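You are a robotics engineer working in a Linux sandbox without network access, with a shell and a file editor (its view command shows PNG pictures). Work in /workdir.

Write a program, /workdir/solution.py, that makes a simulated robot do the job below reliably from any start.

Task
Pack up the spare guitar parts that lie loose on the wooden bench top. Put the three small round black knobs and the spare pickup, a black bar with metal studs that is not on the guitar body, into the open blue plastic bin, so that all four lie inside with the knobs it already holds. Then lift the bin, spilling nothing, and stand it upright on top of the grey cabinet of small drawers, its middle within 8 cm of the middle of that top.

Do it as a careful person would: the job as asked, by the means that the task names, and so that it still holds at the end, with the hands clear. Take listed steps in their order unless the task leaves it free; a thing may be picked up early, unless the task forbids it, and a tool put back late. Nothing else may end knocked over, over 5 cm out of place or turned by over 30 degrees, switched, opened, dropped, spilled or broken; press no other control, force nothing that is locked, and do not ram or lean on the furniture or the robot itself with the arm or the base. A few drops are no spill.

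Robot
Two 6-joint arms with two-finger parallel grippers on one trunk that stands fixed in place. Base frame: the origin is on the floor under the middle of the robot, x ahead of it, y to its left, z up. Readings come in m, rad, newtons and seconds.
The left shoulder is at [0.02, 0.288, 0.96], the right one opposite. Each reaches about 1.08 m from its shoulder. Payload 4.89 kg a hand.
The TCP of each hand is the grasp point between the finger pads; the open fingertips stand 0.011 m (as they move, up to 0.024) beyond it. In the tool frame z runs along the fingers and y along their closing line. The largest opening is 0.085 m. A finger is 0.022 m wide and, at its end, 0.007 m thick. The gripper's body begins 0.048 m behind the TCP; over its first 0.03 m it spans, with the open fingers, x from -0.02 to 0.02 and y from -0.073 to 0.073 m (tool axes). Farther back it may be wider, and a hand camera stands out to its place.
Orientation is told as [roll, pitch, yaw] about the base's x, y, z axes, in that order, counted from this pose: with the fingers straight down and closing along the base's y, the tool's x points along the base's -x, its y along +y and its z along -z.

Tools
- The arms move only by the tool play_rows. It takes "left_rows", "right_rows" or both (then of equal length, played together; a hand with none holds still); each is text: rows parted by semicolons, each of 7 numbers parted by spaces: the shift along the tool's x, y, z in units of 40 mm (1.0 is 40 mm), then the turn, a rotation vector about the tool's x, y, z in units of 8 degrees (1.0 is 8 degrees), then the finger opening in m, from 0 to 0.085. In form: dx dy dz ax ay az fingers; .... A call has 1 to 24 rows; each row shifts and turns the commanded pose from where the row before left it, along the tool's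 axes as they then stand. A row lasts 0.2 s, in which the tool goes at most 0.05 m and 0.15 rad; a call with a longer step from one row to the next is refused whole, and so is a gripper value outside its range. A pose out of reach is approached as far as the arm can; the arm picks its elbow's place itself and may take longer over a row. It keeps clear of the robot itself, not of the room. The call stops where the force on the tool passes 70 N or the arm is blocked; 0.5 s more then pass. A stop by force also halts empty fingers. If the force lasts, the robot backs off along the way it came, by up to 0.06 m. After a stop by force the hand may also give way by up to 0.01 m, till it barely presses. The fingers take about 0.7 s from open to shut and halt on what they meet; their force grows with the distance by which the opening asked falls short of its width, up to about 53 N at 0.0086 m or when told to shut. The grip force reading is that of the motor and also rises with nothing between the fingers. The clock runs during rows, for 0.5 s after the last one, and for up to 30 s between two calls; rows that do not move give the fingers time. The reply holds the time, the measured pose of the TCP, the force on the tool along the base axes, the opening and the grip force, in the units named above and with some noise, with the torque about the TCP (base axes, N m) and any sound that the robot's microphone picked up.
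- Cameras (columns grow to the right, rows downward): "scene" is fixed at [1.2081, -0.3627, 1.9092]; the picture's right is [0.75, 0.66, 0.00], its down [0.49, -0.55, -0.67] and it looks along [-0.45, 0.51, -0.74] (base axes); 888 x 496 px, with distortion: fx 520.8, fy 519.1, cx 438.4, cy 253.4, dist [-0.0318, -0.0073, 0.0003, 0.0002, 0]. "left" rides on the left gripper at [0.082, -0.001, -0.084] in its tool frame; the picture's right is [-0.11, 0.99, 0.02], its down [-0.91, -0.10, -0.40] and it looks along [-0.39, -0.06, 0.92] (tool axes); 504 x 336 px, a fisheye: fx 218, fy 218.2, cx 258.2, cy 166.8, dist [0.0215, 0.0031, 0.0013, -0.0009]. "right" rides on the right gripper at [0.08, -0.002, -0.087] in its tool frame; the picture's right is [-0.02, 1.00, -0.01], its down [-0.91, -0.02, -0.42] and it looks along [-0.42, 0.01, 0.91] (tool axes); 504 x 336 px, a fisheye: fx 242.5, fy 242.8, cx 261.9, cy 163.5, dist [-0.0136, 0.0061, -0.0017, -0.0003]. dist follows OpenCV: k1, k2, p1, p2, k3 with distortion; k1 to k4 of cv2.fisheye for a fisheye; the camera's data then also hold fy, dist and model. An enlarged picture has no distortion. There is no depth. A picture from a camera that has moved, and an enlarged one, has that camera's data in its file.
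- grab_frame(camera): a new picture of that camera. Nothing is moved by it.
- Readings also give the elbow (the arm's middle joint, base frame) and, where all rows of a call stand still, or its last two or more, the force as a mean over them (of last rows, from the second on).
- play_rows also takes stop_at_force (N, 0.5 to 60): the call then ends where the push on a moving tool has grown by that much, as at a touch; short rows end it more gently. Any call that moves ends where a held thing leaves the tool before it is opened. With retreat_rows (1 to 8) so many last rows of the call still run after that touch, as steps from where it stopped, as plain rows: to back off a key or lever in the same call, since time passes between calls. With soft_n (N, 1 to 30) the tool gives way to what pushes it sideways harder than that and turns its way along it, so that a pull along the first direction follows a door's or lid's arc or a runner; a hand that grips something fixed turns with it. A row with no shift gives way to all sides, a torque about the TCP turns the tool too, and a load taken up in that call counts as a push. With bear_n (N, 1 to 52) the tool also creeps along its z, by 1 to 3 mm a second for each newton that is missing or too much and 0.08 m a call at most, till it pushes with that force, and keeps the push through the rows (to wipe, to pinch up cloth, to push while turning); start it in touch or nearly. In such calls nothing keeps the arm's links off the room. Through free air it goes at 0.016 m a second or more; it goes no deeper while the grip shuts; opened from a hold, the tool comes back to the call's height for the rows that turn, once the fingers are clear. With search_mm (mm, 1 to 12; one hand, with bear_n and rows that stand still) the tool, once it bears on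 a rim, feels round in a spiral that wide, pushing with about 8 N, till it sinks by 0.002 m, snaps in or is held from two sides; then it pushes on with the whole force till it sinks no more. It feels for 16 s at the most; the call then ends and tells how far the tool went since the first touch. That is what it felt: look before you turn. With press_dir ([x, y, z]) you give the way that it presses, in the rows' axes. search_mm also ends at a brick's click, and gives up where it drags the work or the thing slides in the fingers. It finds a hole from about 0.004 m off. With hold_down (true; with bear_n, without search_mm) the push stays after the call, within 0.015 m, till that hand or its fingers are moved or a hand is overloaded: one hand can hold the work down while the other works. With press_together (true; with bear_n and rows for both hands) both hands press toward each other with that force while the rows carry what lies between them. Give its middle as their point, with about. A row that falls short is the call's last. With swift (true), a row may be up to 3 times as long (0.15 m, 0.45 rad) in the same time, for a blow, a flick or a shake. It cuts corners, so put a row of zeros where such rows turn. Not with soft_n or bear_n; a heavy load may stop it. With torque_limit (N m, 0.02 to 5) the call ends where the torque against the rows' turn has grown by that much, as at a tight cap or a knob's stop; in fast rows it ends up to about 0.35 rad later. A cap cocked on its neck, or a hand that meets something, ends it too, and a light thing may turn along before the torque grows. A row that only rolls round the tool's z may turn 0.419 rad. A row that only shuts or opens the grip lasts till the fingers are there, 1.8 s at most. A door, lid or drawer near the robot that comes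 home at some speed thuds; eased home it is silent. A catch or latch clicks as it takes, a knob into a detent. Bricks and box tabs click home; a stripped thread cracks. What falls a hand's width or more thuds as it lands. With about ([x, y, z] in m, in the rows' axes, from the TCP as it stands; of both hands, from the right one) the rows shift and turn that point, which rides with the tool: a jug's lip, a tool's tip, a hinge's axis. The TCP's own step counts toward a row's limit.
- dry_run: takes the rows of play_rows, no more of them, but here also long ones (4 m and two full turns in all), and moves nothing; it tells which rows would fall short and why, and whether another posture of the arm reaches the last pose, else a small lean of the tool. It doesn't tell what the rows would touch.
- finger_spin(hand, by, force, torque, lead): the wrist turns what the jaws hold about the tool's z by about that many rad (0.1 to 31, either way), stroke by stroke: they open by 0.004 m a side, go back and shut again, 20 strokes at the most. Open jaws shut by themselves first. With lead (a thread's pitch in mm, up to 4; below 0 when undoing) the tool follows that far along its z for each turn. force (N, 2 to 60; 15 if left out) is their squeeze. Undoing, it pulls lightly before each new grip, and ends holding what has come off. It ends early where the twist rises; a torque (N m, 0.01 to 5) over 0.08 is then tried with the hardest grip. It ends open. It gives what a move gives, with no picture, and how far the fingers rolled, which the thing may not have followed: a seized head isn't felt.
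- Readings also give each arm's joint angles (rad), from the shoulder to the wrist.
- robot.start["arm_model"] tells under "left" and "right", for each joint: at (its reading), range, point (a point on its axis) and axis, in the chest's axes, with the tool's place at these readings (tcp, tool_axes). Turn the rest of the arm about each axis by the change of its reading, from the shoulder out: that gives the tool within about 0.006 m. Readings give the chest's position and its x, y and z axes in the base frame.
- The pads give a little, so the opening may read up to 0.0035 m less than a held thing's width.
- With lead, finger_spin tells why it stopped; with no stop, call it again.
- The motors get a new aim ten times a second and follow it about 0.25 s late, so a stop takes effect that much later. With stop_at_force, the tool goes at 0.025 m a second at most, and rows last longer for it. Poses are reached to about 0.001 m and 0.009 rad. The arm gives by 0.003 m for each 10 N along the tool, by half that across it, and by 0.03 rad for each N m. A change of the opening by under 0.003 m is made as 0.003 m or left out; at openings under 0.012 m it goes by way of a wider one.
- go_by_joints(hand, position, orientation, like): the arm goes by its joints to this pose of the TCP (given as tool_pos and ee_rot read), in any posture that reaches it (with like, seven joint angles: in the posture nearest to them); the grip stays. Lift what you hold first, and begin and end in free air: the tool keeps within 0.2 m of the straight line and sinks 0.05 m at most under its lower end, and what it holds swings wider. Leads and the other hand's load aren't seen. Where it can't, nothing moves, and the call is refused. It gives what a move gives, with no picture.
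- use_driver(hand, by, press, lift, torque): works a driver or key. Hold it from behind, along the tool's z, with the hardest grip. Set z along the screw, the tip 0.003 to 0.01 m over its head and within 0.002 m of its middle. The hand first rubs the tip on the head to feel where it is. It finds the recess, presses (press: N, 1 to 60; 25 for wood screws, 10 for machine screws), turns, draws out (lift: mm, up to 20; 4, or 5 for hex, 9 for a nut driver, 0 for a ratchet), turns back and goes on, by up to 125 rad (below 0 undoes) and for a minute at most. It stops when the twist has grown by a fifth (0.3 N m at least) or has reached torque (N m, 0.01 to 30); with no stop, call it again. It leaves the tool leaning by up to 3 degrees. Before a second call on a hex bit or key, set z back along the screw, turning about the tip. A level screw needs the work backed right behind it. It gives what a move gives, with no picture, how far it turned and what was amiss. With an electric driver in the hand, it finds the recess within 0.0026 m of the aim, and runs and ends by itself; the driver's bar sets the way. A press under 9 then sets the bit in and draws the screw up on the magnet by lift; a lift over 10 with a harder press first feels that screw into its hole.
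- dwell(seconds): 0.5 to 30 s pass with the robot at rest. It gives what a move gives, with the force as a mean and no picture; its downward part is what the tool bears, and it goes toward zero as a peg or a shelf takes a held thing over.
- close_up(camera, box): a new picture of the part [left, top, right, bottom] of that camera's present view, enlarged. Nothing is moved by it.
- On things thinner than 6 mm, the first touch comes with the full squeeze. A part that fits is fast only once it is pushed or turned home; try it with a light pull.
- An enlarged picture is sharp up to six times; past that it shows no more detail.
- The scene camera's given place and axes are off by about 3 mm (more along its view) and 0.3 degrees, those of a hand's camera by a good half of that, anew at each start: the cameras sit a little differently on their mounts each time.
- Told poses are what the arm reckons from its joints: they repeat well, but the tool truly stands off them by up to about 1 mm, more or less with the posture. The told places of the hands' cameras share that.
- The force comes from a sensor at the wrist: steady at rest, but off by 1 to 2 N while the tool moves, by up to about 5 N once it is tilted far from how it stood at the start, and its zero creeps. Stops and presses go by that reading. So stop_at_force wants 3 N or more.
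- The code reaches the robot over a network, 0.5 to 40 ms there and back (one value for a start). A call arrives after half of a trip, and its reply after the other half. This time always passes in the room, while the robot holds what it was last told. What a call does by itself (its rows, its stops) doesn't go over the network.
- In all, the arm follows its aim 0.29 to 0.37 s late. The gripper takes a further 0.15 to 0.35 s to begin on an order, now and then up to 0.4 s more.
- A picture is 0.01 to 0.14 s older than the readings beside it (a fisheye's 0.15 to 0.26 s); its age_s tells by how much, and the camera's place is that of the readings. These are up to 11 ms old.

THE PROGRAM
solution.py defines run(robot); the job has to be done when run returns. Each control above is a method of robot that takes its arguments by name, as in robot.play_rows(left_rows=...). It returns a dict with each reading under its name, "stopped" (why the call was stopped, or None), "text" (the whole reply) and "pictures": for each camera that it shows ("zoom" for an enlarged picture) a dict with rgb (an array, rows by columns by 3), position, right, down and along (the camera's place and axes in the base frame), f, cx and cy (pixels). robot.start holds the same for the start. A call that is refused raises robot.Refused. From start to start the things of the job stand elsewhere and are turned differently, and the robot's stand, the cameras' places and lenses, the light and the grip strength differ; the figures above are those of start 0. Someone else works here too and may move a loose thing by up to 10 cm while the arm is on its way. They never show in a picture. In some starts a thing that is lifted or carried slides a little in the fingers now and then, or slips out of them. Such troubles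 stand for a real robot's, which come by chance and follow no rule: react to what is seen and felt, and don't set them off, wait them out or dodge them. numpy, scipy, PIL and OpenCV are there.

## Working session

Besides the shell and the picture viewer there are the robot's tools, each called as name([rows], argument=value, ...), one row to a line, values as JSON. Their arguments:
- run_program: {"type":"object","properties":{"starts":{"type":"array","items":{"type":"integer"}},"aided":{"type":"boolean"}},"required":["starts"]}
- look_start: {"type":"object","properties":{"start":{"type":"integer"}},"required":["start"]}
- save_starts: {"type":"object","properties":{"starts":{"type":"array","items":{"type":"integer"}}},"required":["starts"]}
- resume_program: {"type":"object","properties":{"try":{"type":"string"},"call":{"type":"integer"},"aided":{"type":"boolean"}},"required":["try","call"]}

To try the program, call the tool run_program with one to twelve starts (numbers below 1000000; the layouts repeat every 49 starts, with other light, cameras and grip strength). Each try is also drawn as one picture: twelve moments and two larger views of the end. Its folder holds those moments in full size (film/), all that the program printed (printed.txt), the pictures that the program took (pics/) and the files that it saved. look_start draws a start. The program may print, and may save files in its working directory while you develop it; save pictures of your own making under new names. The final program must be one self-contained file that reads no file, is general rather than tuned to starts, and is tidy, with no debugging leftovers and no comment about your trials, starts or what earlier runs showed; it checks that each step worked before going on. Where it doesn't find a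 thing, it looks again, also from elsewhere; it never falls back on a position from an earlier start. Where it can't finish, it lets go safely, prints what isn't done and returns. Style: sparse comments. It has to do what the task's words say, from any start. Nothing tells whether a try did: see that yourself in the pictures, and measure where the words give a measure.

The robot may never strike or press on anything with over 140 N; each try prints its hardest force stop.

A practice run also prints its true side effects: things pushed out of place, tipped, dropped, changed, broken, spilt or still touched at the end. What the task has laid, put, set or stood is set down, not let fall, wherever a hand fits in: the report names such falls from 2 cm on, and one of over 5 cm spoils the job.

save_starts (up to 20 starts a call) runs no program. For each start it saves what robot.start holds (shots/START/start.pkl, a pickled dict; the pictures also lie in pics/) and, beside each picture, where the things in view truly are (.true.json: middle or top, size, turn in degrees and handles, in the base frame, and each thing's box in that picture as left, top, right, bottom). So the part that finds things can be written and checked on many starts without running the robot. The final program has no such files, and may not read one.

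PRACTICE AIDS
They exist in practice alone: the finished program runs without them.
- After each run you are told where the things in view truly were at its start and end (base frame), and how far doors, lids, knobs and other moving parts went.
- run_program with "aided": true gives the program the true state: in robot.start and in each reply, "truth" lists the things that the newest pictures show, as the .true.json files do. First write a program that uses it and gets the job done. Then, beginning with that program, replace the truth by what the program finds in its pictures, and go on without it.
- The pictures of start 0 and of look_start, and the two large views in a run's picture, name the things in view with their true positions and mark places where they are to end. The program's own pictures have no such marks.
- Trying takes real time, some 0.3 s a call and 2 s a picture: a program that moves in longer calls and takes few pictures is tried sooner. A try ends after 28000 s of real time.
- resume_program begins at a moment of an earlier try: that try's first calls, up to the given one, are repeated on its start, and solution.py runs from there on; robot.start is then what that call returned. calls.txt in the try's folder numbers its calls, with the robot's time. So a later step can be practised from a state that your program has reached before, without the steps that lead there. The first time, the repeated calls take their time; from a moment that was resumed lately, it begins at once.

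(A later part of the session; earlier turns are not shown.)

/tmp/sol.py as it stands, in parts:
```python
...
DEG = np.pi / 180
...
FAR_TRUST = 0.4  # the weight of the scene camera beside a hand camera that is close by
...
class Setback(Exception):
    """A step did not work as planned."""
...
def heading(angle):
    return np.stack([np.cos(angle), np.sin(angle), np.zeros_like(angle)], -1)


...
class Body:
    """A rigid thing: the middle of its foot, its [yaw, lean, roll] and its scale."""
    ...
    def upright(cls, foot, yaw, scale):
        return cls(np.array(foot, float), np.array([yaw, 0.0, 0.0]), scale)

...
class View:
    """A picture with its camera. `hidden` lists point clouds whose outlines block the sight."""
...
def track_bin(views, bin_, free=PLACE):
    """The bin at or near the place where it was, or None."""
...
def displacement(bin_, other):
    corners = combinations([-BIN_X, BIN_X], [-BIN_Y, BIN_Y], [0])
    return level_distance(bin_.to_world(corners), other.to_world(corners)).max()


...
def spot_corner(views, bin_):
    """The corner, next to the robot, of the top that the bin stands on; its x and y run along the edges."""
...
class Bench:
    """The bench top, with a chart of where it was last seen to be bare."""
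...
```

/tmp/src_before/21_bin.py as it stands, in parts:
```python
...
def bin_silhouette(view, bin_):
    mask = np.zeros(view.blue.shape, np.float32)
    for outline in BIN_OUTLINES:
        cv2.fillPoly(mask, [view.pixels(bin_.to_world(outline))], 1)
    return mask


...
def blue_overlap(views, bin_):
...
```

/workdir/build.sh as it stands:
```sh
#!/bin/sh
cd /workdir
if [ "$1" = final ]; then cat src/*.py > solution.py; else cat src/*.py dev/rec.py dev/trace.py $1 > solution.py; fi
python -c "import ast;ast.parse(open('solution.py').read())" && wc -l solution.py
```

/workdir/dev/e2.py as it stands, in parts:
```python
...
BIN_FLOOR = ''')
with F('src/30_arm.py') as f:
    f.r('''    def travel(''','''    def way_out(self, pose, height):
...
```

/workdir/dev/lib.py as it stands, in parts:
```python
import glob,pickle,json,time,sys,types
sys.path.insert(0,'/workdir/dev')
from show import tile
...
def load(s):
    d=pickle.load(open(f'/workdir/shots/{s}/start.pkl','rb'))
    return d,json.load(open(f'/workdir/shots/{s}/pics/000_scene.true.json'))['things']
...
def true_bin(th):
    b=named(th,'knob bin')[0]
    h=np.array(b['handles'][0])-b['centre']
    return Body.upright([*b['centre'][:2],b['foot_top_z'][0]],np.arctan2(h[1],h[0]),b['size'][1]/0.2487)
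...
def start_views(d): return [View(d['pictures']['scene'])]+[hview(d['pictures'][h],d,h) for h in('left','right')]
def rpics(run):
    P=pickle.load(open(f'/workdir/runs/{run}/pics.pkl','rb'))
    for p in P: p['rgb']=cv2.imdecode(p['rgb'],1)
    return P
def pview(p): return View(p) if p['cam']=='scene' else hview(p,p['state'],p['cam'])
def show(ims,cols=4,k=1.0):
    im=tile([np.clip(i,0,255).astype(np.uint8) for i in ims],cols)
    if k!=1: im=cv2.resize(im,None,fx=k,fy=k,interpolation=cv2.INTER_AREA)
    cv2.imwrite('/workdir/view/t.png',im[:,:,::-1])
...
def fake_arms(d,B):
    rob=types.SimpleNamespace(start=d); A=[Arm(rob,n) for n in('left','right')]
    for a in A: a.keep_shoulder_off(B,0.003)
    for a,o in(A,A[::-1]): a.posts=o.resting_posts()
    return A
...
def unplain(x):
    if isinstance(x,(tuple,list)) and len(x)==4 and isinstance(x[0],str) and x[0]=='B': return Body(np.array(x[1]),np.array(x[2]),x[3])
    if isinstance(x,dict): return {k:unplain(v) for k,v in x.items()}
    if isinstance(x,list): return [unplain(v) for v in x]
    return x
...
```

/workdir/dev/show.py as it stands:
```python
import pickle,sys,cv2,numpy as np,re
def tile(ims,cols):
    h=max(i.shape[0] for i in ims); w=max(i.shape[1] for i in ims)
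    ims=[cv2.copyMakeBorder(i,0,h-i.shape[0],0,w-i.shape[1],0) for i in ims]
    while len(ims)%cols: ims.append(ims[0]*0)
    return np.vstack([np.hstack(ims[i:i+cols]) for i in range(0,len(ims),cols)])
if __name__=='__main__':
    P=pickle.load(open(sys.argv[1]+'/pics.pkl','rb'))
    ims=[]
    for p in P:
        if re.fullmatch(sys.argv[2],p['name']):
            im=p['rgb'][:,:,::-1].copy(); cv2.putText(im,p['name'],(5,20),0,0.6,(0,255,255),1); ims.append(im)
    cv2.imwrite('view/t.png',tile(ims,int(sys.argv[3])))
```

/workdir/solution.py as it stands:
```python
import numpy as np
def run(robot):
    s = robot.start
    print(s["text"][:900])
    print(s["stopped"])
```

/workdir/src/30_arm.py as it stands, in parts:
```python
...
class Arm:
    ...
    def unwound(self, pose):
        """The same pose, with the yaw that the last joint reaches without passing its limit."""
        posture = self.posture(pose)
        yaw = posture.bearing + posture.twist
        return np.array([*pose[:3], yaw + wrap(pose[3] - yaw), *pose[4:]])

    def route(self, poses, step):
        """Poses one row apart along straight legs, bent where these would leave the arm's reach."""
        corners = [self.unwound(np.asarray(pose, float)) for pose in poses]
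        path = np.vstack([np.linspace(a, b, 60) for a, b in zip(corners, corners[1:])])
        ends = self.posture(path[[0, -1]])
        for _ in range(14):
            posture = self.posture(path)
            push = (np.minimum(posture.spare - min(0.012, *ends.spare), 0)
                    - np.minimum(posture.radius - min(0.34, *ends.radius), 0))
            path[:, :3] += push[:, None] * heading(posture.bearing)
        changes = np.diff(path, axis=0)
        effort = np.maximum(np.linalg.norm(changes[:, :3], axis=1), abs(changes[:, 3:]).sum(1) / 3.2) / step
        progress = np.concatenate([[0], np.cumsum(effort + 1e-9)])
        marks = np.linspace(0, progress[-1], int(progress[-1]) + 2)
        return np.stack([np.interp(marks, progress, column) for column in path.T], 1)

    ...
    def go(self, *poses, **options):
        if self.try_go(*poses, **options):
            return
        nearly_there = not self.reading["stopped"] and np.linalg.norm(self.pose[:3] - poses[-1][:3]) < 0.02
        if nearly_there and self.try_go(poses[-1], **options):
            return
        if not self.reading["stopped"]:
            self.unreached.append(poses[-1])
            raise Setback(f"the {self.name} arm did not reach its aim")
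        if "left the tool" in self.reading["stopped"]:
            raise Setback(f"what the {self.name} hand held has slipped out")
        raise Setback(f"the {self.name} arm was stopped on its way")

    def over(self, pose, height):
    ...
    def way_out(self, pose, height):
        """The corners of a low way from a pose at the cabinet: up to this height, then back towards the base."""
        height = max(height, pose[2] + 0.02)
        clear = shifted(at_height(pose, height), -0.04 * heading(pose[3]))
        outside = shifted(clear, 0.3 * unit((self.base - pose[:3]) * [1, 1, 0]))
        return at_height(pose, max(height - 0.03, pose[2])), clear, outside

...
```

View /workdir/view/t.png

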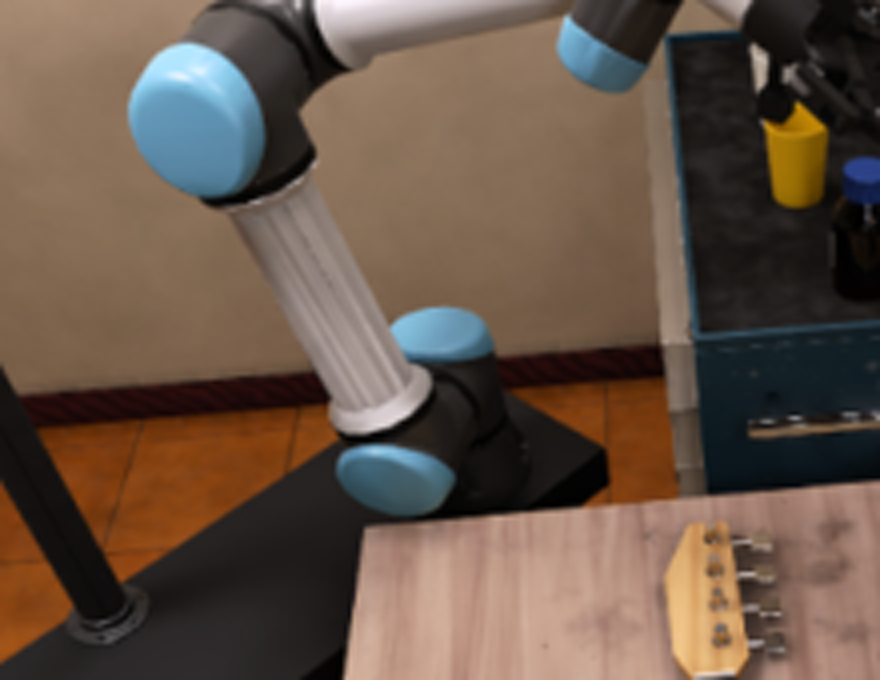

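```bash
cd /workdir && python - <<'EOF'
p='src/30_arm.py'; s=open(p).read()
old='''        """Poses one row apart along straight legs, bent where these would leave the arm's reach."""
        corners = [self.unwound(np.asarray(pose, float)) for pose in poses]
        path = np.vstack([np.linspace(a, b, 60) for a, b in zip(corners, corners[1:])])
        ends = self.posture(path[[0, -1]])
        for _ in range(14):
            posture = self.posture(path)
            push = (np.minimum(posture.spare - min(0.012, *ends.spare), 0)
                    - np.minimum(posture.radius - min(0.34, *ends.radius), 0))
            path[:, :3] += push[:, None] * heading(posture.bearing)
'''
new='''        """Poses one row apart along straight legs, bent where these would pass the arm's reach or swing."""
        corners = [self.unwound(np.asarray(pose, float)) for pose in poses]
        path = np.vstack([np.linspace(a, b, 60) for a, b in zip(corners, corners[1:])])
        ends = self.posture(path[[0, -1]])
        last_bearing = max(self.last_bearing, self.side * ends.bearing[0])
        for _ in range(14):
            posture = self.posture(path)
            outward = (np.minimum(posture.spare - min(0.012, *ends.spare), 0)
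                       - np.minimum(posture.radius - min(0.34, *ends.radius), 0))
            inward = posture.radius * np.maximum(self.side * posture.bearing - last_bearing, 0)
            path[:, :3] += (outward[:, None] * heading(posture.bearing)
                            + 0.5 * inward[:, None] * heading(posture.bearing - self.side * np.pi / 2))
'''
assert old in s; s=s.replace(old,new.replace('outward','forward').replace('inward','sideways').replace('''                       - np.minimum(posture.radius''','''                       - np.minimum(posture.radius'''))
old='''        if not self.reading["stopped"]:
            self.unreached.append(poses[-1])
            raise Setback(f"the {self.name} arm did not reach its aim")
        if "left the tool" in self.reading["stopped"]:
            raise Setback(f"what the {self.name} hand held has slipped out")
        raise Setback(f"the {self.name} arm was stopped on its way")
'''
new='''        stopped = self.reading["stopped"] or ""
        if "left the tool" in stopped:
            raise Setback(f"what the {self.name} hand held has slipped out")
        self.unreached.append(poses[-1])
        raise Setback(f"the {self.name} arm " + ("was stopped on its way" if stopped else "did not reach its aim"))
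'''
assert old in s; s=s.replace(old,new)
open(p,'w').write(s)
EOF
sed -n 104,124p src/30_arm.py
cat > /tmp/b.py <<'EOF'
import sys; sys.path.insert(0,'/workdir/dev')
from lib import *
d,th=load(104); V=start_views(d); b=true_bin(th); B=Bench(spot_corner(V,b)); A=fake_arms(d,B); a=A[0]
p0=np.array([0.93,0.6,1.37,0.3,60*DEG,0]); print(a.posture(p0).bearing/DEG)
w=a.way_out(p0,1.42); print([round(a.posture(x).bearing/DEG,1) for x in w])
r=a.route([p0,*w],0.02); print((a.posture(r).bearing/DEG).round(1)); print(r[0]-p0, r[-1]-w[-1])
import os
for s in sorted(int(x) for x in os.listdir('/workdir/shots')):
    d,th=load(s); V=start_views(d)
    try:
        b=true_bin(th); c=spot_corner(V,b); A=fake_arms(d,Bench(c))
        if min(x.last_bearing for x in A)<100*DEG: print(s,c.foot.round(3),[round(x.last_bearing/DEG) for x in A])
    except Exception as e: print(s,'err',repr(e)[:50])
EOF
python /tmp/b.py
```

```text
    def unwound(self, pose):
        """The same pose, with the yaw that the last joint reaches without passing its limit."""
        posture = self.posture(pose)
        yaw = posture.bearing + posture.twist
        return np.array([*pose[:3], yaw + wrap(pose[3] - yaw), *pose[4:]])

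    def route(self, poses, step):
        """Poses one row apart along straight legs, bent where these would pass the arm's reach or swing."""
        corners = [self.unwound(np.asarray(pose, float)) for pose in poses]
        path = np.vstack([np.linspace(a, b, 60) for a, b in zip(corners, corners[1:])])
        ends = self.posture(path[[0, -1]])
        last_bearing = max(self.last_bearing, self.side * ends.bearing[0])
        for _ in range(14):
            posture = self.posture(path)
            forward = (np.minimum(posture.spare - min(0.012, *ends.spare), 0)
                       - np.minimum(posture.radius - min(0.34, *ends.radius), 0))
            sideways = posture.radius * np.maximum(self.side * posture.bearing - last_bearing, 0)
            path[:, :3] += (forward[:, None] * heading(posture.bearing)
                            + 0.5 * sideways[:, None] * heading(posture.bearing - self.side * np.pi / 2))
        changes = np.diff(path, axis=0)
21.334919473666766
[np.float64(21.3), np.float64(21.6), np.float64(30.8)]
[21.3 21.3 21.4 21.5 21.7 22.  22.  22.  22.  22.  22.  22.  22.  22.  22.  22.  22.  22.  22.  22. ]
[ 0.  0.  0. -0.  0.  0.] [ 0.02328187 -0.0439045   0.          0.          0.          0.        ]
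6 [0.138 0.216 0.913] [21, 110]
9 [0.111 0.213 0.903] [15, 110]
104 [0.139 0.217 0.913] [22, 110]
```

```bash
cd /workdir && ./build.sh && cat dev/rec.py | head -60
```

```text
1753 solution.py

# ---- development only
import pickle, time
np.set_printoptions(suppress=True,linewidth=200,precision=4)
def named(th,n): return [t for t in th if t['name']==n]
def true_bin(th):
    b=named(th,'knob bin')[0]
    h=np.array(b['handles'][0])-b['centre']
    return Body.upright([*b['centre'][:2],b['foot_top_z'][0]],np.arctan2(h[1],h[0]),b['size'][1]/0.2487)
def true_cab(th):
    c=named(th,'parts cabinet top')[0]; k=c['size'][0]/0.41
    return Body.upright(np.array(c['top'])-UP*k*0.317,c['yaw']*DEG,k)
def err(a,b): return '%s yaw %.1f s %.3f'%(((a.foot-b.foot)*1000).round(1),wrap(a.yaw-b.yaw)/DEG,a.scale-b.scale)
class Rec:
    def __init__(s,robot):
        s.r=robot; s.start=robot.start; s.Refused=robot.Refused; s.pics=[]; s.tag=''; s.truth=robot.start.get('truth')
        s.state={k:v for k,v in robot.start.items() if k not in('pictures','text','truth','arm_model')}
    def __getattr__(s,n):
        def f(**k):
            r=getattr(s.r,n)(**k)
            if r.get('truth') is not None: s.truth=r['truth']
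            s.state.update({a:v for a,v in r.items() if a not in('pictures','text','truth')})
            extra={a:v for a,v in r.items() if a not in s.start and 'joints allow' not in a and 'mean' not in a and not a.startswith('stop')}
            if r.get('stopped') or (extra and n not in('grab_frame','close_up')): log('   [%.0f]'%s.state['clock'],n,(r.get('stopped') or '')[:100],{a:v for a,v in extra.items() if not a.startswith('stop')})
            for c,p in (r.get('pictures') or {}).items():
                p=dict(p); p['rgb']=cv2.imencode('.jpg',p['rgb'],[cv2.IMWRITE_JPEG_QUALITY,97,cv2.IMWRITE_JPEG_SAMPLING_FACTOR,cv2.IMWRITE_JPEG_SAMPLING_FACTOR_444])[1]
                p.update(name=s.tag,cam=k.get('camera'),zoom=c=='zoom',truth=r.get('truth'),state=dict(s.state)); s.pics.append(p)
            return r
        return f
    def save(s): pickle.dump(s.pics,open('pics.pkl','wb'))
```

run_program(starts=[104,107,251,254])

```text
start 104: the program ran to its end; ended at 389 s after 189 calls; force stops 0; side effects: none; picture: runs/062_start104/film.png
truly, at the start (base frame, m): control knob middle [0.445, 0.083, 0.922], turned 98.0 degrees; knob bin middle [0.702, -0.097, 0.981], turned -35.0 degrees; control knob middle [0.37, 0.107, 0.922], turned 101.0 degrees; control knob middle [0.444, 0.196, 0.922], turned -116.0 degrees; spare pickup middle [0.501, -0.068, 0.923], turned -2.0 degrees; parts cabinet top top [1.013, 0.713, 1.236], turned -45.0 degrees
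truly, at the end (base frame, m): knob bin middle [0.992, 0.692, 1.303], turned 105.0 degrees; sanding block middle [1.123, 0.625, 1.574], turned -46.0 degrees
truly, parts that move: E tuning key turns from 0 (shut) to 360 (open) degrees: -0 at the start, -0 to -0 on the way, -0 at the end; A tuning key turns from 0 (shut) to 360 (open) degrees: -0 at the start, -0 to -0 on the way, -0 at the end; D tuning key turns from 0 (shut) to 360 (open) degrees: -0 at the start, -0 to -0 on the way, -0 at the end; G tuning key turns from 0 (shut) to 360 (open) degrees: -0 at the start, -0 to -0 on the way, -0 at the end; winder crank turns from 0 (shut) to 360 (open) degrees: 0 at the start, 0 to 0 on the way, 0 at the end; winder bobbin turns from 0 (shut) to 360 (open) degrees: 0 at the start, 0 to 0 on the way, 0 at the end; top third parts cabinet drawer slides from 0 (shut) to 134 (open) mm: 0 at the start, 0 to 0 on the way, 0 at the end
The bin is packed and stands on the cabinet.

start 107: the program ran to its end; ended at 418 s after 205 calls; force stops 0; side effects: none; picture: runs/062_start107/film.png
truly, at the start (base frame, m): control knob middle [0.383, 0.077, 0.911], turned 101.0 degrees; knob bin middle [0.634, -0.154, 0.969], turned 132.0 degrees; control knob middle [0.215, 0.25, 0.911], turned -40.0 degrees; control knob middle [0.442, 0.185, 0.911], turned -135.0 degrees; spare pickup middle [0.485, 0.087, 0.912], turned 85.0 degrees; parts cabinet top top [1.01, 0.62, 1.22], turned -50.0 degrees
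truly, at the end (base frame, m): control knob middle [1.08, 0.588, 1.233], turned -150.0 degrees; knob bin middle [0.991, 0.603, 1.286], turned -80.0 degrees; control knob middle [1.067, 0.664, 1.233], turned -144.0 degrees; control knob middle [1.074, 0.634, 1.233], turned 95.0 degrees; spare pickup middle [1.048, 0.596, 1.234], turned 102.0 degrees; parts cabinet top top [1.01, 0.62, 1.22], turned -50.0 degrees; barrel knob middle [0.913, 0.552, 1.231], turned 15.0 degrees; skirted knob middle [0.913, 0.585, 1.232], turned -33.0 degrees; dome knob middle [0.963, 0.559, 1.235], turned 155.0 degrees; barrel knob middle [0.965, 0.597, 1.231], turned 108.0 degrees; skirted knob middle [0.955, 0.636, 1.232], turned 61.0 degrees; sanding block middle [1.11, 0.524, 1.552], turned -51.0 degrees; skirted knob middle [1.017, 0.567, 1.232], turned -64.0 degrees; dome knob middle [1.009, 0.609, 1.235], turned -114.0 degrees; barrel knob middle [0.995, 0.642, 1.231], turned -158.0 degrees
truly, parts that move: E tuning key turns from 0 (shut) to 360 (open) degrees: -0 at the start, -0 to -0 on the way, -0 at the end; A tuning key turns from 0 (shut) to 360 (open) degrees: -0 at the start, -0 to -0 on the way, -0 at the end; D tuning key turns from 0 (shut) to 360 (open) degrees: -0 at the start, -0 to -0 on the way, -0 at the end; G tuning key turns from 0 (shut) to 360 (open) degrees: -0 at the start, -0 to -0 on the way, -0 at the end; winder crank turns from 0 (shut) to 360 (open) degrees: 0 at the start, 0 to 0 on the way, 0 at the end; winder bobbin turns from 0 (shut) to 360 (open) degrees: 0 at the start, 0 to 0 on the way, 0 at the end; top third parts cabinet drawer slides from 0 (shut) to 132 (open) mm: 0 at the start, 0 to 0 on the way, 0 at the end
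Setback: the bin is not where it was seen.
The bin is packed and stands on the cabinet.

start 251: the program ran to its end; ended at 406 s after 212 calls; force stops 0; side effects: none; picture: runs/062_start251/film.png
truly, at the start (base frame, m): control knob middle [0.445, 0.083, 0.922], turned 98.0 degrees; knob bin middle [0.702, -0.097, 0.981], turned -35.0 degrees; control knob middle [0.37, 0.107, 0.922], turned 101.0 degrees; control knob middle [0.444, 0.196, 0.922], turned -116.0 degrees; spare pickup middle [0.501, -0.068, 0.923], turned -2.0 degrees; parts cabinet top top [1.013, 0.713, 1.236], turned -45.0 degrees
truly, at the end (base frame, m): knob bin middle [0.977, 0.705, 1.303], turned 105.0 degrees; spare pickup middle [0.932, 0.673, 1.25], turned 104.0 degrees; parts cabinet top top [1.013, 0.713, 1.236], turned -45.0 degrees; dome knob middle [0.956, 0.698, 1.25], turned 74.0 degrees; barrel knob middle [0.975, 0.665, 1.247], turned 27.0 degrees; sanding block middle [1.123, 0.625, 1.574], turned -46.0 degrees; skirted knob middle [1.015, 0.675, 1.248], turned -114.0 degrees; barrel knob middle [1.002, 0.713, 1.247], turned -67.0 degrees
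truly, parts that move: E tuning key turns from 0 (shut) to 360 (open) degrees: -0 at the start, -0 to -0 on the way, -0 at the end; A tuning key turns from 0 (shut) to 360 (open) degrees: -0 at the start, -0 to -0 on the way, -0 at the end; D tuning key turns from 0 (shut) to 360 (open) degrees: -0 at the start, -0 to -0 on the way, -0 at the end; G tuning key turns from 0 (shut) to 360 (open) degrees: -0 at the start, -0 to -0 on the way, -0 at the end; winder crank turns from 0 (shut) to 360 (open) degrees: 0 at the start, 0 to 0 on the way, 0 at the end; winder bobbin turns from 0 (shut) to 360 (open) degrees: 0 at the start, 0 to 0 on the way, 0 at the end; top third parts cabinet drawer slides from 0 (shut) to 134 (open) mm: 0 at the start, 0 to 0 on the way, 0 at the end
Setback: the pickup was not gripped.
The bin is packed and stands on the cabinet.

start 254: the program ran to its end; ended at 558 s after 291 calls; force stops 0; side effects: none; picture: runs/062_start254/film.png
truly, at the start (base frame, m): control knob middle [0.383, 0.077, 0.911], turned 101.0 degrees; knob bin middle [0.634, -0.154, 0.969], turned 132.0 degrees; control knob middle [0.215, 0.25, 0.911], turned -40.0 degrees; control knob middle [0.442, 0.185, 0.911], turned -135.0 degrees; spare pickup middle [0.485, 0.087, 0.912], turned 85.0 degrees; parts cabinet top top [1.01, 0.62, 1.22], turned -50.0 degrees
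truly, at the end (base frame, m): control knob middle [1.1, 0.597, 1.233], turned -21.0 degrees; knob bin middle [1.0, 0.61, 1.286], turned -79.0 degrees; control knob middle [1.088, 0.634, 1.233], turned -130.0 degrees; control knob middle [1.077, 0.667, 1.233], turned 111.0 degrees; spare pickup middle [1.066, 0.61, 1.234], turned 122.0 degrees; parts cabinet top top [1.01, 0.62, 1.22], turned -50.0 degrees; dome knob middle [0.921, 0.638, 1.235], turned -80.0 degrees; dome knob middle [0.972, 0.566, 1.235], turned 156.0 degrees; sanding block middle [1.11, 0.524, 1.552], turned -51.0 degrees; barrel knob middle [0.975, 0.604, 1.231], turned 108.0 degrees; skirted knob middle [0.964, 0.643, 1.232], turned 61.0 degrees; skirted knob middle [1.026, 0.574, 1.232], turned -63.0 degrees; dome knob middle [1.02, 0.615, 1.235], turned -111.0 degrees; barrel knob middle [1.005, 0.648, 1.231], turned -158.0 degrees
truly, parts that move: E tuning key turns from 0 (shut) to 360 (open) degrees: -0 at the start, -0 to -0 on the way, -0 at the end; A tuning key turns from 0 (shut) to 360 (open) degrees: -0 at the start, -0 to -0 on the way, -0 at the end; D tuning key turns from 0 (shut) to 360 (open) degrees: -0 at the start, -0 to -0 on the way, -0 at the end; G tuning key turns from 0 (shut) to 360 (open) degrees: -0 at the start, -0 to -0 on the way, -0 at the end; winder crank turns from 0 (shut) to 360 (open) degrees: 0 at the start, 0 to 0 on the way, 0 at the end; winder bobbin turns from 0 (shut) to 360 (open) degrees: 0 at the start, 0 to 0 on the way, 0 at the end; top third parts cabinet drawer slides from 0 (shut) to 132 (open) mm: 0 at the start, 0 to 0 on the way, 0 at the end
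Setback: the knob slipped out of the fingers.
Setback: what the right hand held has slipped out.
Setback: the knob has not arrived in the bin.
Setback: the bin is not where it was seen.
The bin is packed and stands on the cabinet.
```

```bash
cd /workdir && for s in 107 254; do echo == $s; grep -n -B12 -A14 'grip_bin !! the bin is not where' runs/062_start$s/log.txt | cut -c1-210; done; grep -n "def moved_bin" -A16 src/21_bin.py
```

```text
== 107
64-  293 p56 /pack_next_part/put_in_bin/grip (right 0.027864) -> 0.0281 
65-  296 p56 /pack_next_part/put_in_bin (. pickup .) -> None 
66-  296 p56 /pack_next_part (.) -> None cpu 5.4
67-        bin B([ 0.6378 -0.155   0.9034] y42.3 s0.993) d 0.0021 overlap 0.88 share 0.98 
68-  299 p58 /count_part/measure_bin (.) -> 0.002506 
69-  299 p58 /count_part (.) -> None 
70-  299 p58 /shelve_bin/plan_shelving  -> (2.0081 left [ 0.6233 -0.0648  1.0205][-138.   55.    0.] [0.9732 0.5249 1.3348][15. 55.  0.]) cpu 2.8
71-  299 p58 /shelve_bin/plan_shelving  -> (inf right None None) cpu 2.7
72-  322 p58 /shelve_bin/carry_bin/grip_bin/feel_down (left [ 0.6233 -0.0648  1.0205][-138.   55.    0.]) -> -2.3568e-05 
73-  323 p58 /shelve_bin/carry_bin/grip_bin/upward_force (left) -> 0.7 
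74-  325 p58 /shelve_bin/carry_bin/grip_bin/grip (left 0) -> 0.0031 
75-        bin B([ 0.6382 -0.2134  0.9034] y-47.6 s0.993) d 0.2585 overlap 0.76 share 0.43 
76:  326 p60 /shelve_bin/carry_bin/grip_bin !! the bin is not where it was seen
77-  326 p60 /shelve_bin/carry_bin !! the bin is not where it was seen
78-  326 p60 /shelve_bin !! the bin is not where it was seen
79-  328 p60 /let_go/grip (left 0.045) -> 0.0449 
80-  330 p60 /let_go (.) -> None 
81-        bin B([ 0.6383 -0.156   0.9034] y42.1 s0.993) d 0.0016 overlap 0.89 share 0.98 
82-  345 p62 /measure_bin (.) -> 0 
83-  345 p62 /shelve_bin/plan_shelving  -> (2.074 left [ 0.613  -0.0758  1.0205][-138.   55.    0.] [0.9689 0.5206 1.3348][10. 55.  0.]) cpu 2.8
84-  345 p62 /shelve_bin/plan_shelving  -> (inf right None None) cpu 3.0
85-  369 p62 /shelve_bin/carry_bin/grip_bin/feel_down (left [ 0.613  -0.0758  1.0205][-138.   55.    0.]) -> -0.00032357 
86-  370 p62 /shelve_bin/carry_bin/grip_bin/upward_force (left) -> 0.7 
87-  372 p62 /shelve_bin/carry_bin/grip_bin/grip (left 0) -> 0.0031 
88-        bin B([ 0.6416 -0.152   0.9034] y42.0 s0.993) d 0.0052 overlap 0.70 share 0.56 
89-  373 p64 /shelve_bin/carry_bin/grip_bin (. left [ 0.613  -0.0758  1.0205][-138.   55.    0.]) -> 0.7 
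90-  376 p64 /shelve_bin/carry_bin/upward_force (left) -> -5.6 
== 254
97-  435 p90 /pack_next_part/put_in_bin/grip (right 0.027899) -> 0.0276 
98-  438 p90 /pack_next_part/put_in_bin (. pickup .) -> None 
99-  438 p90 /pack_next_part (.) -> None cpu 5.4
100-        bin B([ 0.6361 -0.1564  0.903 ] y42.5 s0.995) d 0.0031 overlap 0.90 share 1.00 
101-  441 p92 /count_part/measure_bin (.) -> 0.0024 
102-  441 p92 /count_part (.) -> None 
103-  441 p92 /shelve_bin/plan_shelving  -> (1.7412 left [ 0.6212 -0.0662  1.0203][-137.   55.    0.] [0.9735 0.5339 1.3334][10. 55.  0.]) cpu 2.5
104-  441 p92 /shelve_bin/plan_shelving  -> (inf right None None) cpu 2.6
105-  463 p92 /shelve_bin/carry_bin/grip_bin/feel_down (left [ 0.6212 -0.0662  1.0203][-137.   55.    0.]) -> 0.00016886 
106-  464 p92 /shelve_bin/carry_bin/grip_bin/upward_force (left) -> -1 
107-  466 p92 /shelve_bin/carry_bin/grip_bin/grip (left 0) -> 0.0033 
108-        bin B([ 0.6266 -0.1592  0.903 ] y38.9 s0.995) d 0.0183 overlap 0.75 share 0.60 
109:  467 p94 /shelve_bin/carry_bin/grip_bin !! the bin is not where it was seen
110-  467 p94 /shelve_bin/carry_bin !! the bin is not where it was seen
111-  467 p94 /shelve_bin !! the bin is not where it was seen
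112-  469 p94 /let_go/grip (left 0.045) -> 0.0447 
113-  471 p94 /let_go (.) -> None 
114-        bin B([ 0.6389 -0.1568  0.903 ] y42.3 s0.995) d 0.0033 overlap 0.90 share 0.98 
115-  487 p96 /measure_bin (.) -> 0 
116-  487 p96 /shelve_bin/plan_shelving  -> (1.8778 left [ 0.6132 -0.0766  1.0203][-138.   55.    0.] [0.9767 0.5269 1.3334][10. 55.  0.]) cpu 2.3
117-  487 p96 /shelve_bin/plan_shelving  -> (inf right None None) cpu 2.3
118-  510 p96 /shelve_bin/carry_bin/grip_bin/feel_down (left [ 0.6132 -0.0766  1.0203][-138.   55.    0.]) -> -0.00030614 
119-  511 p96 /shelve_bin/carry_bin/grip_bin/upward_force (left) -> -1 
120-  512 p96 /shelve_bin/carry_bin/grip_bin/grip (left 0) -> 0.0033 
121-        bin B([ 0.6271 -0.1579  0.903 ] y36.4 s0.995) d 0.0263 overlap 0.78 share 0.48 
122-  513 p98 /shelve_bin/carry_bin/grip_bin (. left [ 0.6132 -0.0766  1.0203][-138.   55.    0.]) -> -1 
123-  516 p98 /shelve_bin/carry_bin/upward_force (left) -> -5.7 
64:def moved_bin(views, bin_):
65-    """The bin at a new place if that explains the pictures clearly better than the old one, else None."""
66-    seen = track_bin(views, bin_)
67-    if seen and displacement(seen, bin_) > 0.012 and blue_overlap(views, seen) > blue_overlap(views, bin_) + 0.05:
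68-        return seen
69-    return None
70-
71-
72-def spot_bin(views):
73-    """The bin where most views agree on a blue volume of its size, or None."""
74-    cells = grid(np.arange(0.2, 1.3, 0.025), np.arange(-1, 1, 0.025), np.arange(0.6, 1.25, 0.025))
75-    votes = np.sort([sample(np.clip(view.blueness / 0.3, 0, 1) ** 2 * view.clear, view.project(cells))
76-                     for view in views], axis=0)
77-    density = ndimage.uniform_filter(votes[-2] * votes.sum(0), 5)
78-    if density.max() < 0.2:
79-        return None
80-    middle = cells[density > 0.85 * density.max()].mean(0)
```

```bash
cd /workdir && cat src/21_bin.py | sed -n 1,70p; cat > /tmp/c.py <<'EOF'
import sys; sys.path.insert(0,'/workdir/dev')
from lib import *
P=rpics('062_start107'); b=Body.upright([0.6378,-0.155,0.9034],42.3*DEG,0.993)
ims=[]
for p in P[58:60]:
    v=pview(p); im=v.rgb.copy()
    sil=bin_silhouette(v,b).astype(np.uint8)
    cs,_=cv2.findContours(sil,cv2.RETR_LIST,cv2.CHAIN_APPROX_NONE); im=np.ascontiguousarray(im); cv2.drawContours(im,cs,-1,(0,255,0),1)
    ims.append(cv2.resize(im,(640,400))); print(p['cam'],blue_overlap([v],b))
show(ims,2)
EOF
python /tmp/c.py; grep -l "the bin is not where it was seen" runs/*/printed.txt | xargs grep -c "the bin is not where it was seen"
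```

```text
# ---------------------------------------------------------------- seeing the bin

def bin_silhouette(view, bin_):
    mask = np.zeros(view.blue.shape, np.float32)
    for outline in BIN_OUTLINES:
        cv2.fillPoly(mask, [view.pixels(bin_.to_world(outline))], 1)
    return mask


def bin_contour(view, bin_):
    local, directions = BIN_EDGES
    world = bin_.to_world(local)
    pixels, normals = view.project(world), view.edge_normals(world, directions @ rotation(bin_.angles).T)
    mask = bin_silhouette(view, bin_)
    outward = sample(mask, pixels - 3 * normals) - sample(mask, pixels + 3 * normals)
    keep = (abs(outward) > 0.9) & view.sees(pixels - 3 * normals) & view.sees(pixels + 3 * normals)
    return local[keep], (normals * np.sign(outward)[:, None])[keep]


def blue_edge_strength(view, pixels, normals):
    step = np.linalg.norm(sample(view.rgb, pixels + normals) - sample(view.rgb, pixels - normals), axis=-1)
    ends = sample(view.blue, pixels - 3 * normals) - sample(view.blue, pixels + 3 * normals)
    return step * ends * view.sees(pixels + 3 * normals) / 5


def blue_overlap(views, bin_):
    shares = []
    for view in views:
        mask = bin_silhouette(view, bin_)
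        near = cv2.dilate(mask, np.ones((41, 41), np.uint8)) * view.clear
        union = (np.maximum(mask, view.blue) * near).sum()
        if union > 300:
            shares.append((mask * view.blue * near).sum() / union)
    return np.mean(shares) if shares else 0.0


def fit_bin(views, bin_, free, reaches=(0.02, 0.01, 0.005, 0.004)):
    return fit_to_edges(views, bin_, bin_contour, blue_edge_strength, free, reaches)


def search_bin(views, foot, scale, free):
    """Fit the bin near a place without knowing which way it faces."""
    fits = [fit_bin(views, Body.upright(foot, yaw, scale), PLACE, (0.05, 0.04, 0.03))[0]
            for yaw in np.arange(8) * np.pi / 4]
    fits = [fit_bin(views, fit, free, (0.03, 0.02, 0.015)) for fit in fits]
    return max(fits, key=lambda fit: blue_overlap(views, fit[0]) + 0.3 * fit[1])


def track_bin(views, bin_, free=PLACE):
    """The bin at or near the place where it was, or None."""
    fit, share = fit_bin(views, bin_, free, (0.015, 0.008, 0.004, 0.004))
    if share > 0.85 and blue_overlap(views, fit) > 0.7:
        return fit
    afresh = fit_bin(views, search_bin(views, bin_.foot, bin_.scale, PLACE)[0], free)
    fit, share = max((fit, share), afresh, key=lambda fit: blue_overlap(views, fit[0]) + 0.3 * fit[1])
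    return fit if share > 0.3 and blue_overlap(views, fit) > 0.6 else None


def displacement(bin_, other):
    corners = combinations([-BIN_X, BIN_X], [-BIN_Y, BIN_Y], [0])
    return level_distance(bin_.to_world(corners), other.to_world(corners)).max()


def moved_bin(views, bin_):
    """The bin at a new place if that explains the pictures clearly better than the old one, else None."""
    seen = track_bin(views, bin_)
    if seen and displacement(seen, bin_) > 0.012 and blue_overlap(views, seen) > blue_overlap(views, bin_) + 0.05:
        return seen
    return None

left 0.73275733
scene 0.64981765
runs/014_start6/printed.txt:17
runs/059_start107/printed.txt:1
runs/062_start107/printed.txt:1
runs/062_start254/printed.txt:1
```

View /workdir/view/t.png

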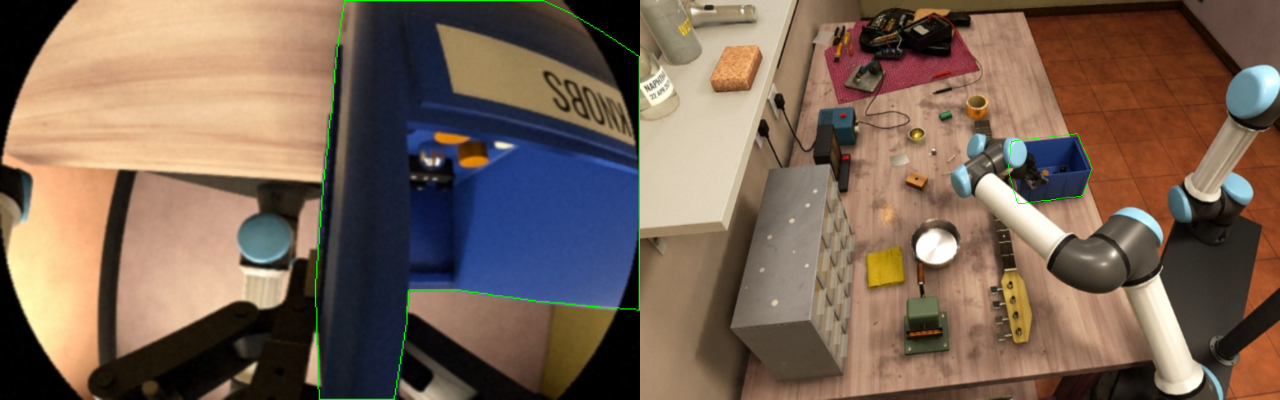

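```bash
cd /workdir && nproc && ls runs/*/pics.pkl | cut -d/ -f2 | cut -d_ -f1 | sort | uniq -c | tail -22 | tr '\n' ' '; cat > /tmp/d.py <<'EOF'
import sys,os; os.environ['OMP_NUM_THREADS']='1'; sys.path.insert(0,'/workdir/dev')
from lib import *
from multiprocessing import Pool
cv2.setNumThreads(1)
def covered(views,b):
    return np.mean([(bin_silhouette(v,b)*v.blue*v.clear).sum()/((v.blue*v.clear).sum()+300) for v in views])
def one(run):
    out=[]
    try: P=rpics(run); S=unplain(pickle.load(open(f'/workdir/runs/{run}/snap.pkl','rb')))
    except Exception as e: return out
    rng=np.random.default_rng(1); n=0
    for i,p in enumerate(P[:-1]):
        kind=p['name'].split('/')[-1]
        if kind in('grip_bin','put_in_bin') and p['cam']!='scene' and P[i+1]['cam']=='scene':
            if kind=='put_in_bin':
                n+=1
                if n>1: continue
            b=[s for s in S if s['clock']<=p['state']['clock']][-1]['bin']
            V=[pview(p),View(P[i+1],trust=FAR_TRUST)]
            for d in (0,0.025,0.06):
                old=Body.upright(b.foot+d*heading(rng.uniform(0,6.28)),b.yaw,b.scale)
                seen=track_bin(V,old)
                if seen: out.append((run,kind,d,displacement(seen,old),blue_overlap(V,seen)-blue_overlap(V,old),covered(V,seen)-covered(V,old),displacement(seen,b)))
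                else: out.append((run,kind,d,0,0,0,1))
    return out
runs=[r.split('/')[-1] for pat in('062_*','045_*','040_*') for r in sorted(glob.glob('/workdir/runs/'+pat))]
with Pool(os.cpu_count()) as pool: R=sum(pool.map(one,runs,1),[])
pickle.dump(R,open('/tmp/R.pkl','wb'))
for kind in('grip_bin','put_in_bin'):
    for d in(0,0.025,0.06):
        X=np.array([r[3:] for r in R if r[1]==kind and r[2]==d])
        a=(X[:,0]>0.012)&(X[:,1]>0.05)
        print(kind,d,len(X),'old',a.sum(),'both',(a&(X[:,2]>0.01)).sum(),'cover only',((X[:,0]>0.012)&(X[:,2]>0.02)).sum(),'cov pct',np.percentile(X[:,2],[0,10,50,100]).round(3))
for r in R:
    if r[2]==0 and r[3]>0.012: print(r[:2],np.round(r[3:],3))
EOF
timeout 560 python /tmp/d.py
```

```text
2
      1 003       1 004       2 005       2 006      12 007       2 010       6 011       6 014       6 017      12 018       1 019      12 020       1 022       1 025       1 026      10 027       8 029       1 030      12 031       1 037      12 040       4 062 grip_bin 0 21 old 2 both 1 cover only 0 cov pct [-0.113 -0.009  0.001  0.021]
grip_bin 0.025 21 old 18 both 15 cover only 16 cov pct [-0.096  0.005  0.042  0.108]
grip_bin 0.06 21 old 21 both 20 cover only 19 cov pct [-0.027  0.028  0.08   0.223]
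put_in_bin 0 16 old 0 both 0 cover only 0 cov pct [-0.063 -0.015  0.004  0.023]
put_in_bin 0.025 16 old 16 both 16 cover only 16 cov pct [0.039 0.07  0.129 0.337]
put_in_bin 0.06 16 old 16 both 16 cover only 16 cov pct [0.072 0.128 0.236 0.431]
('062_start107', 'put_in_bin') [0.295 0.017 0.009 0.295]
('062_start107', 'grip_bin') [ 0.259  0.063 -0.113  0.259]
('062_start254', 'grip_bin') [0.018 0.051 0.019 0.018]
('062_start254', 'grip_bin') [0.027 0.047 0.018 0.027]
('040_start67', 'grip_bin') [0.032 0.021 0.001 0.032]
('040_start77', 'grip_bin') [ 0.012  0.034 -0.016  0.012]
```

```bash
cd /workdir && ./build.sh final && awk 'length>120' solution.py | wc -l && cp solution.py dev/final_c.py && md5sum solution.py && python -m pyflakes solution.py 2>&1 | head
```

```text
1682 solution.py
0
eee4437947811a607598e83ac635ad20  solution.py
python3.13: No module named pyflakes
```

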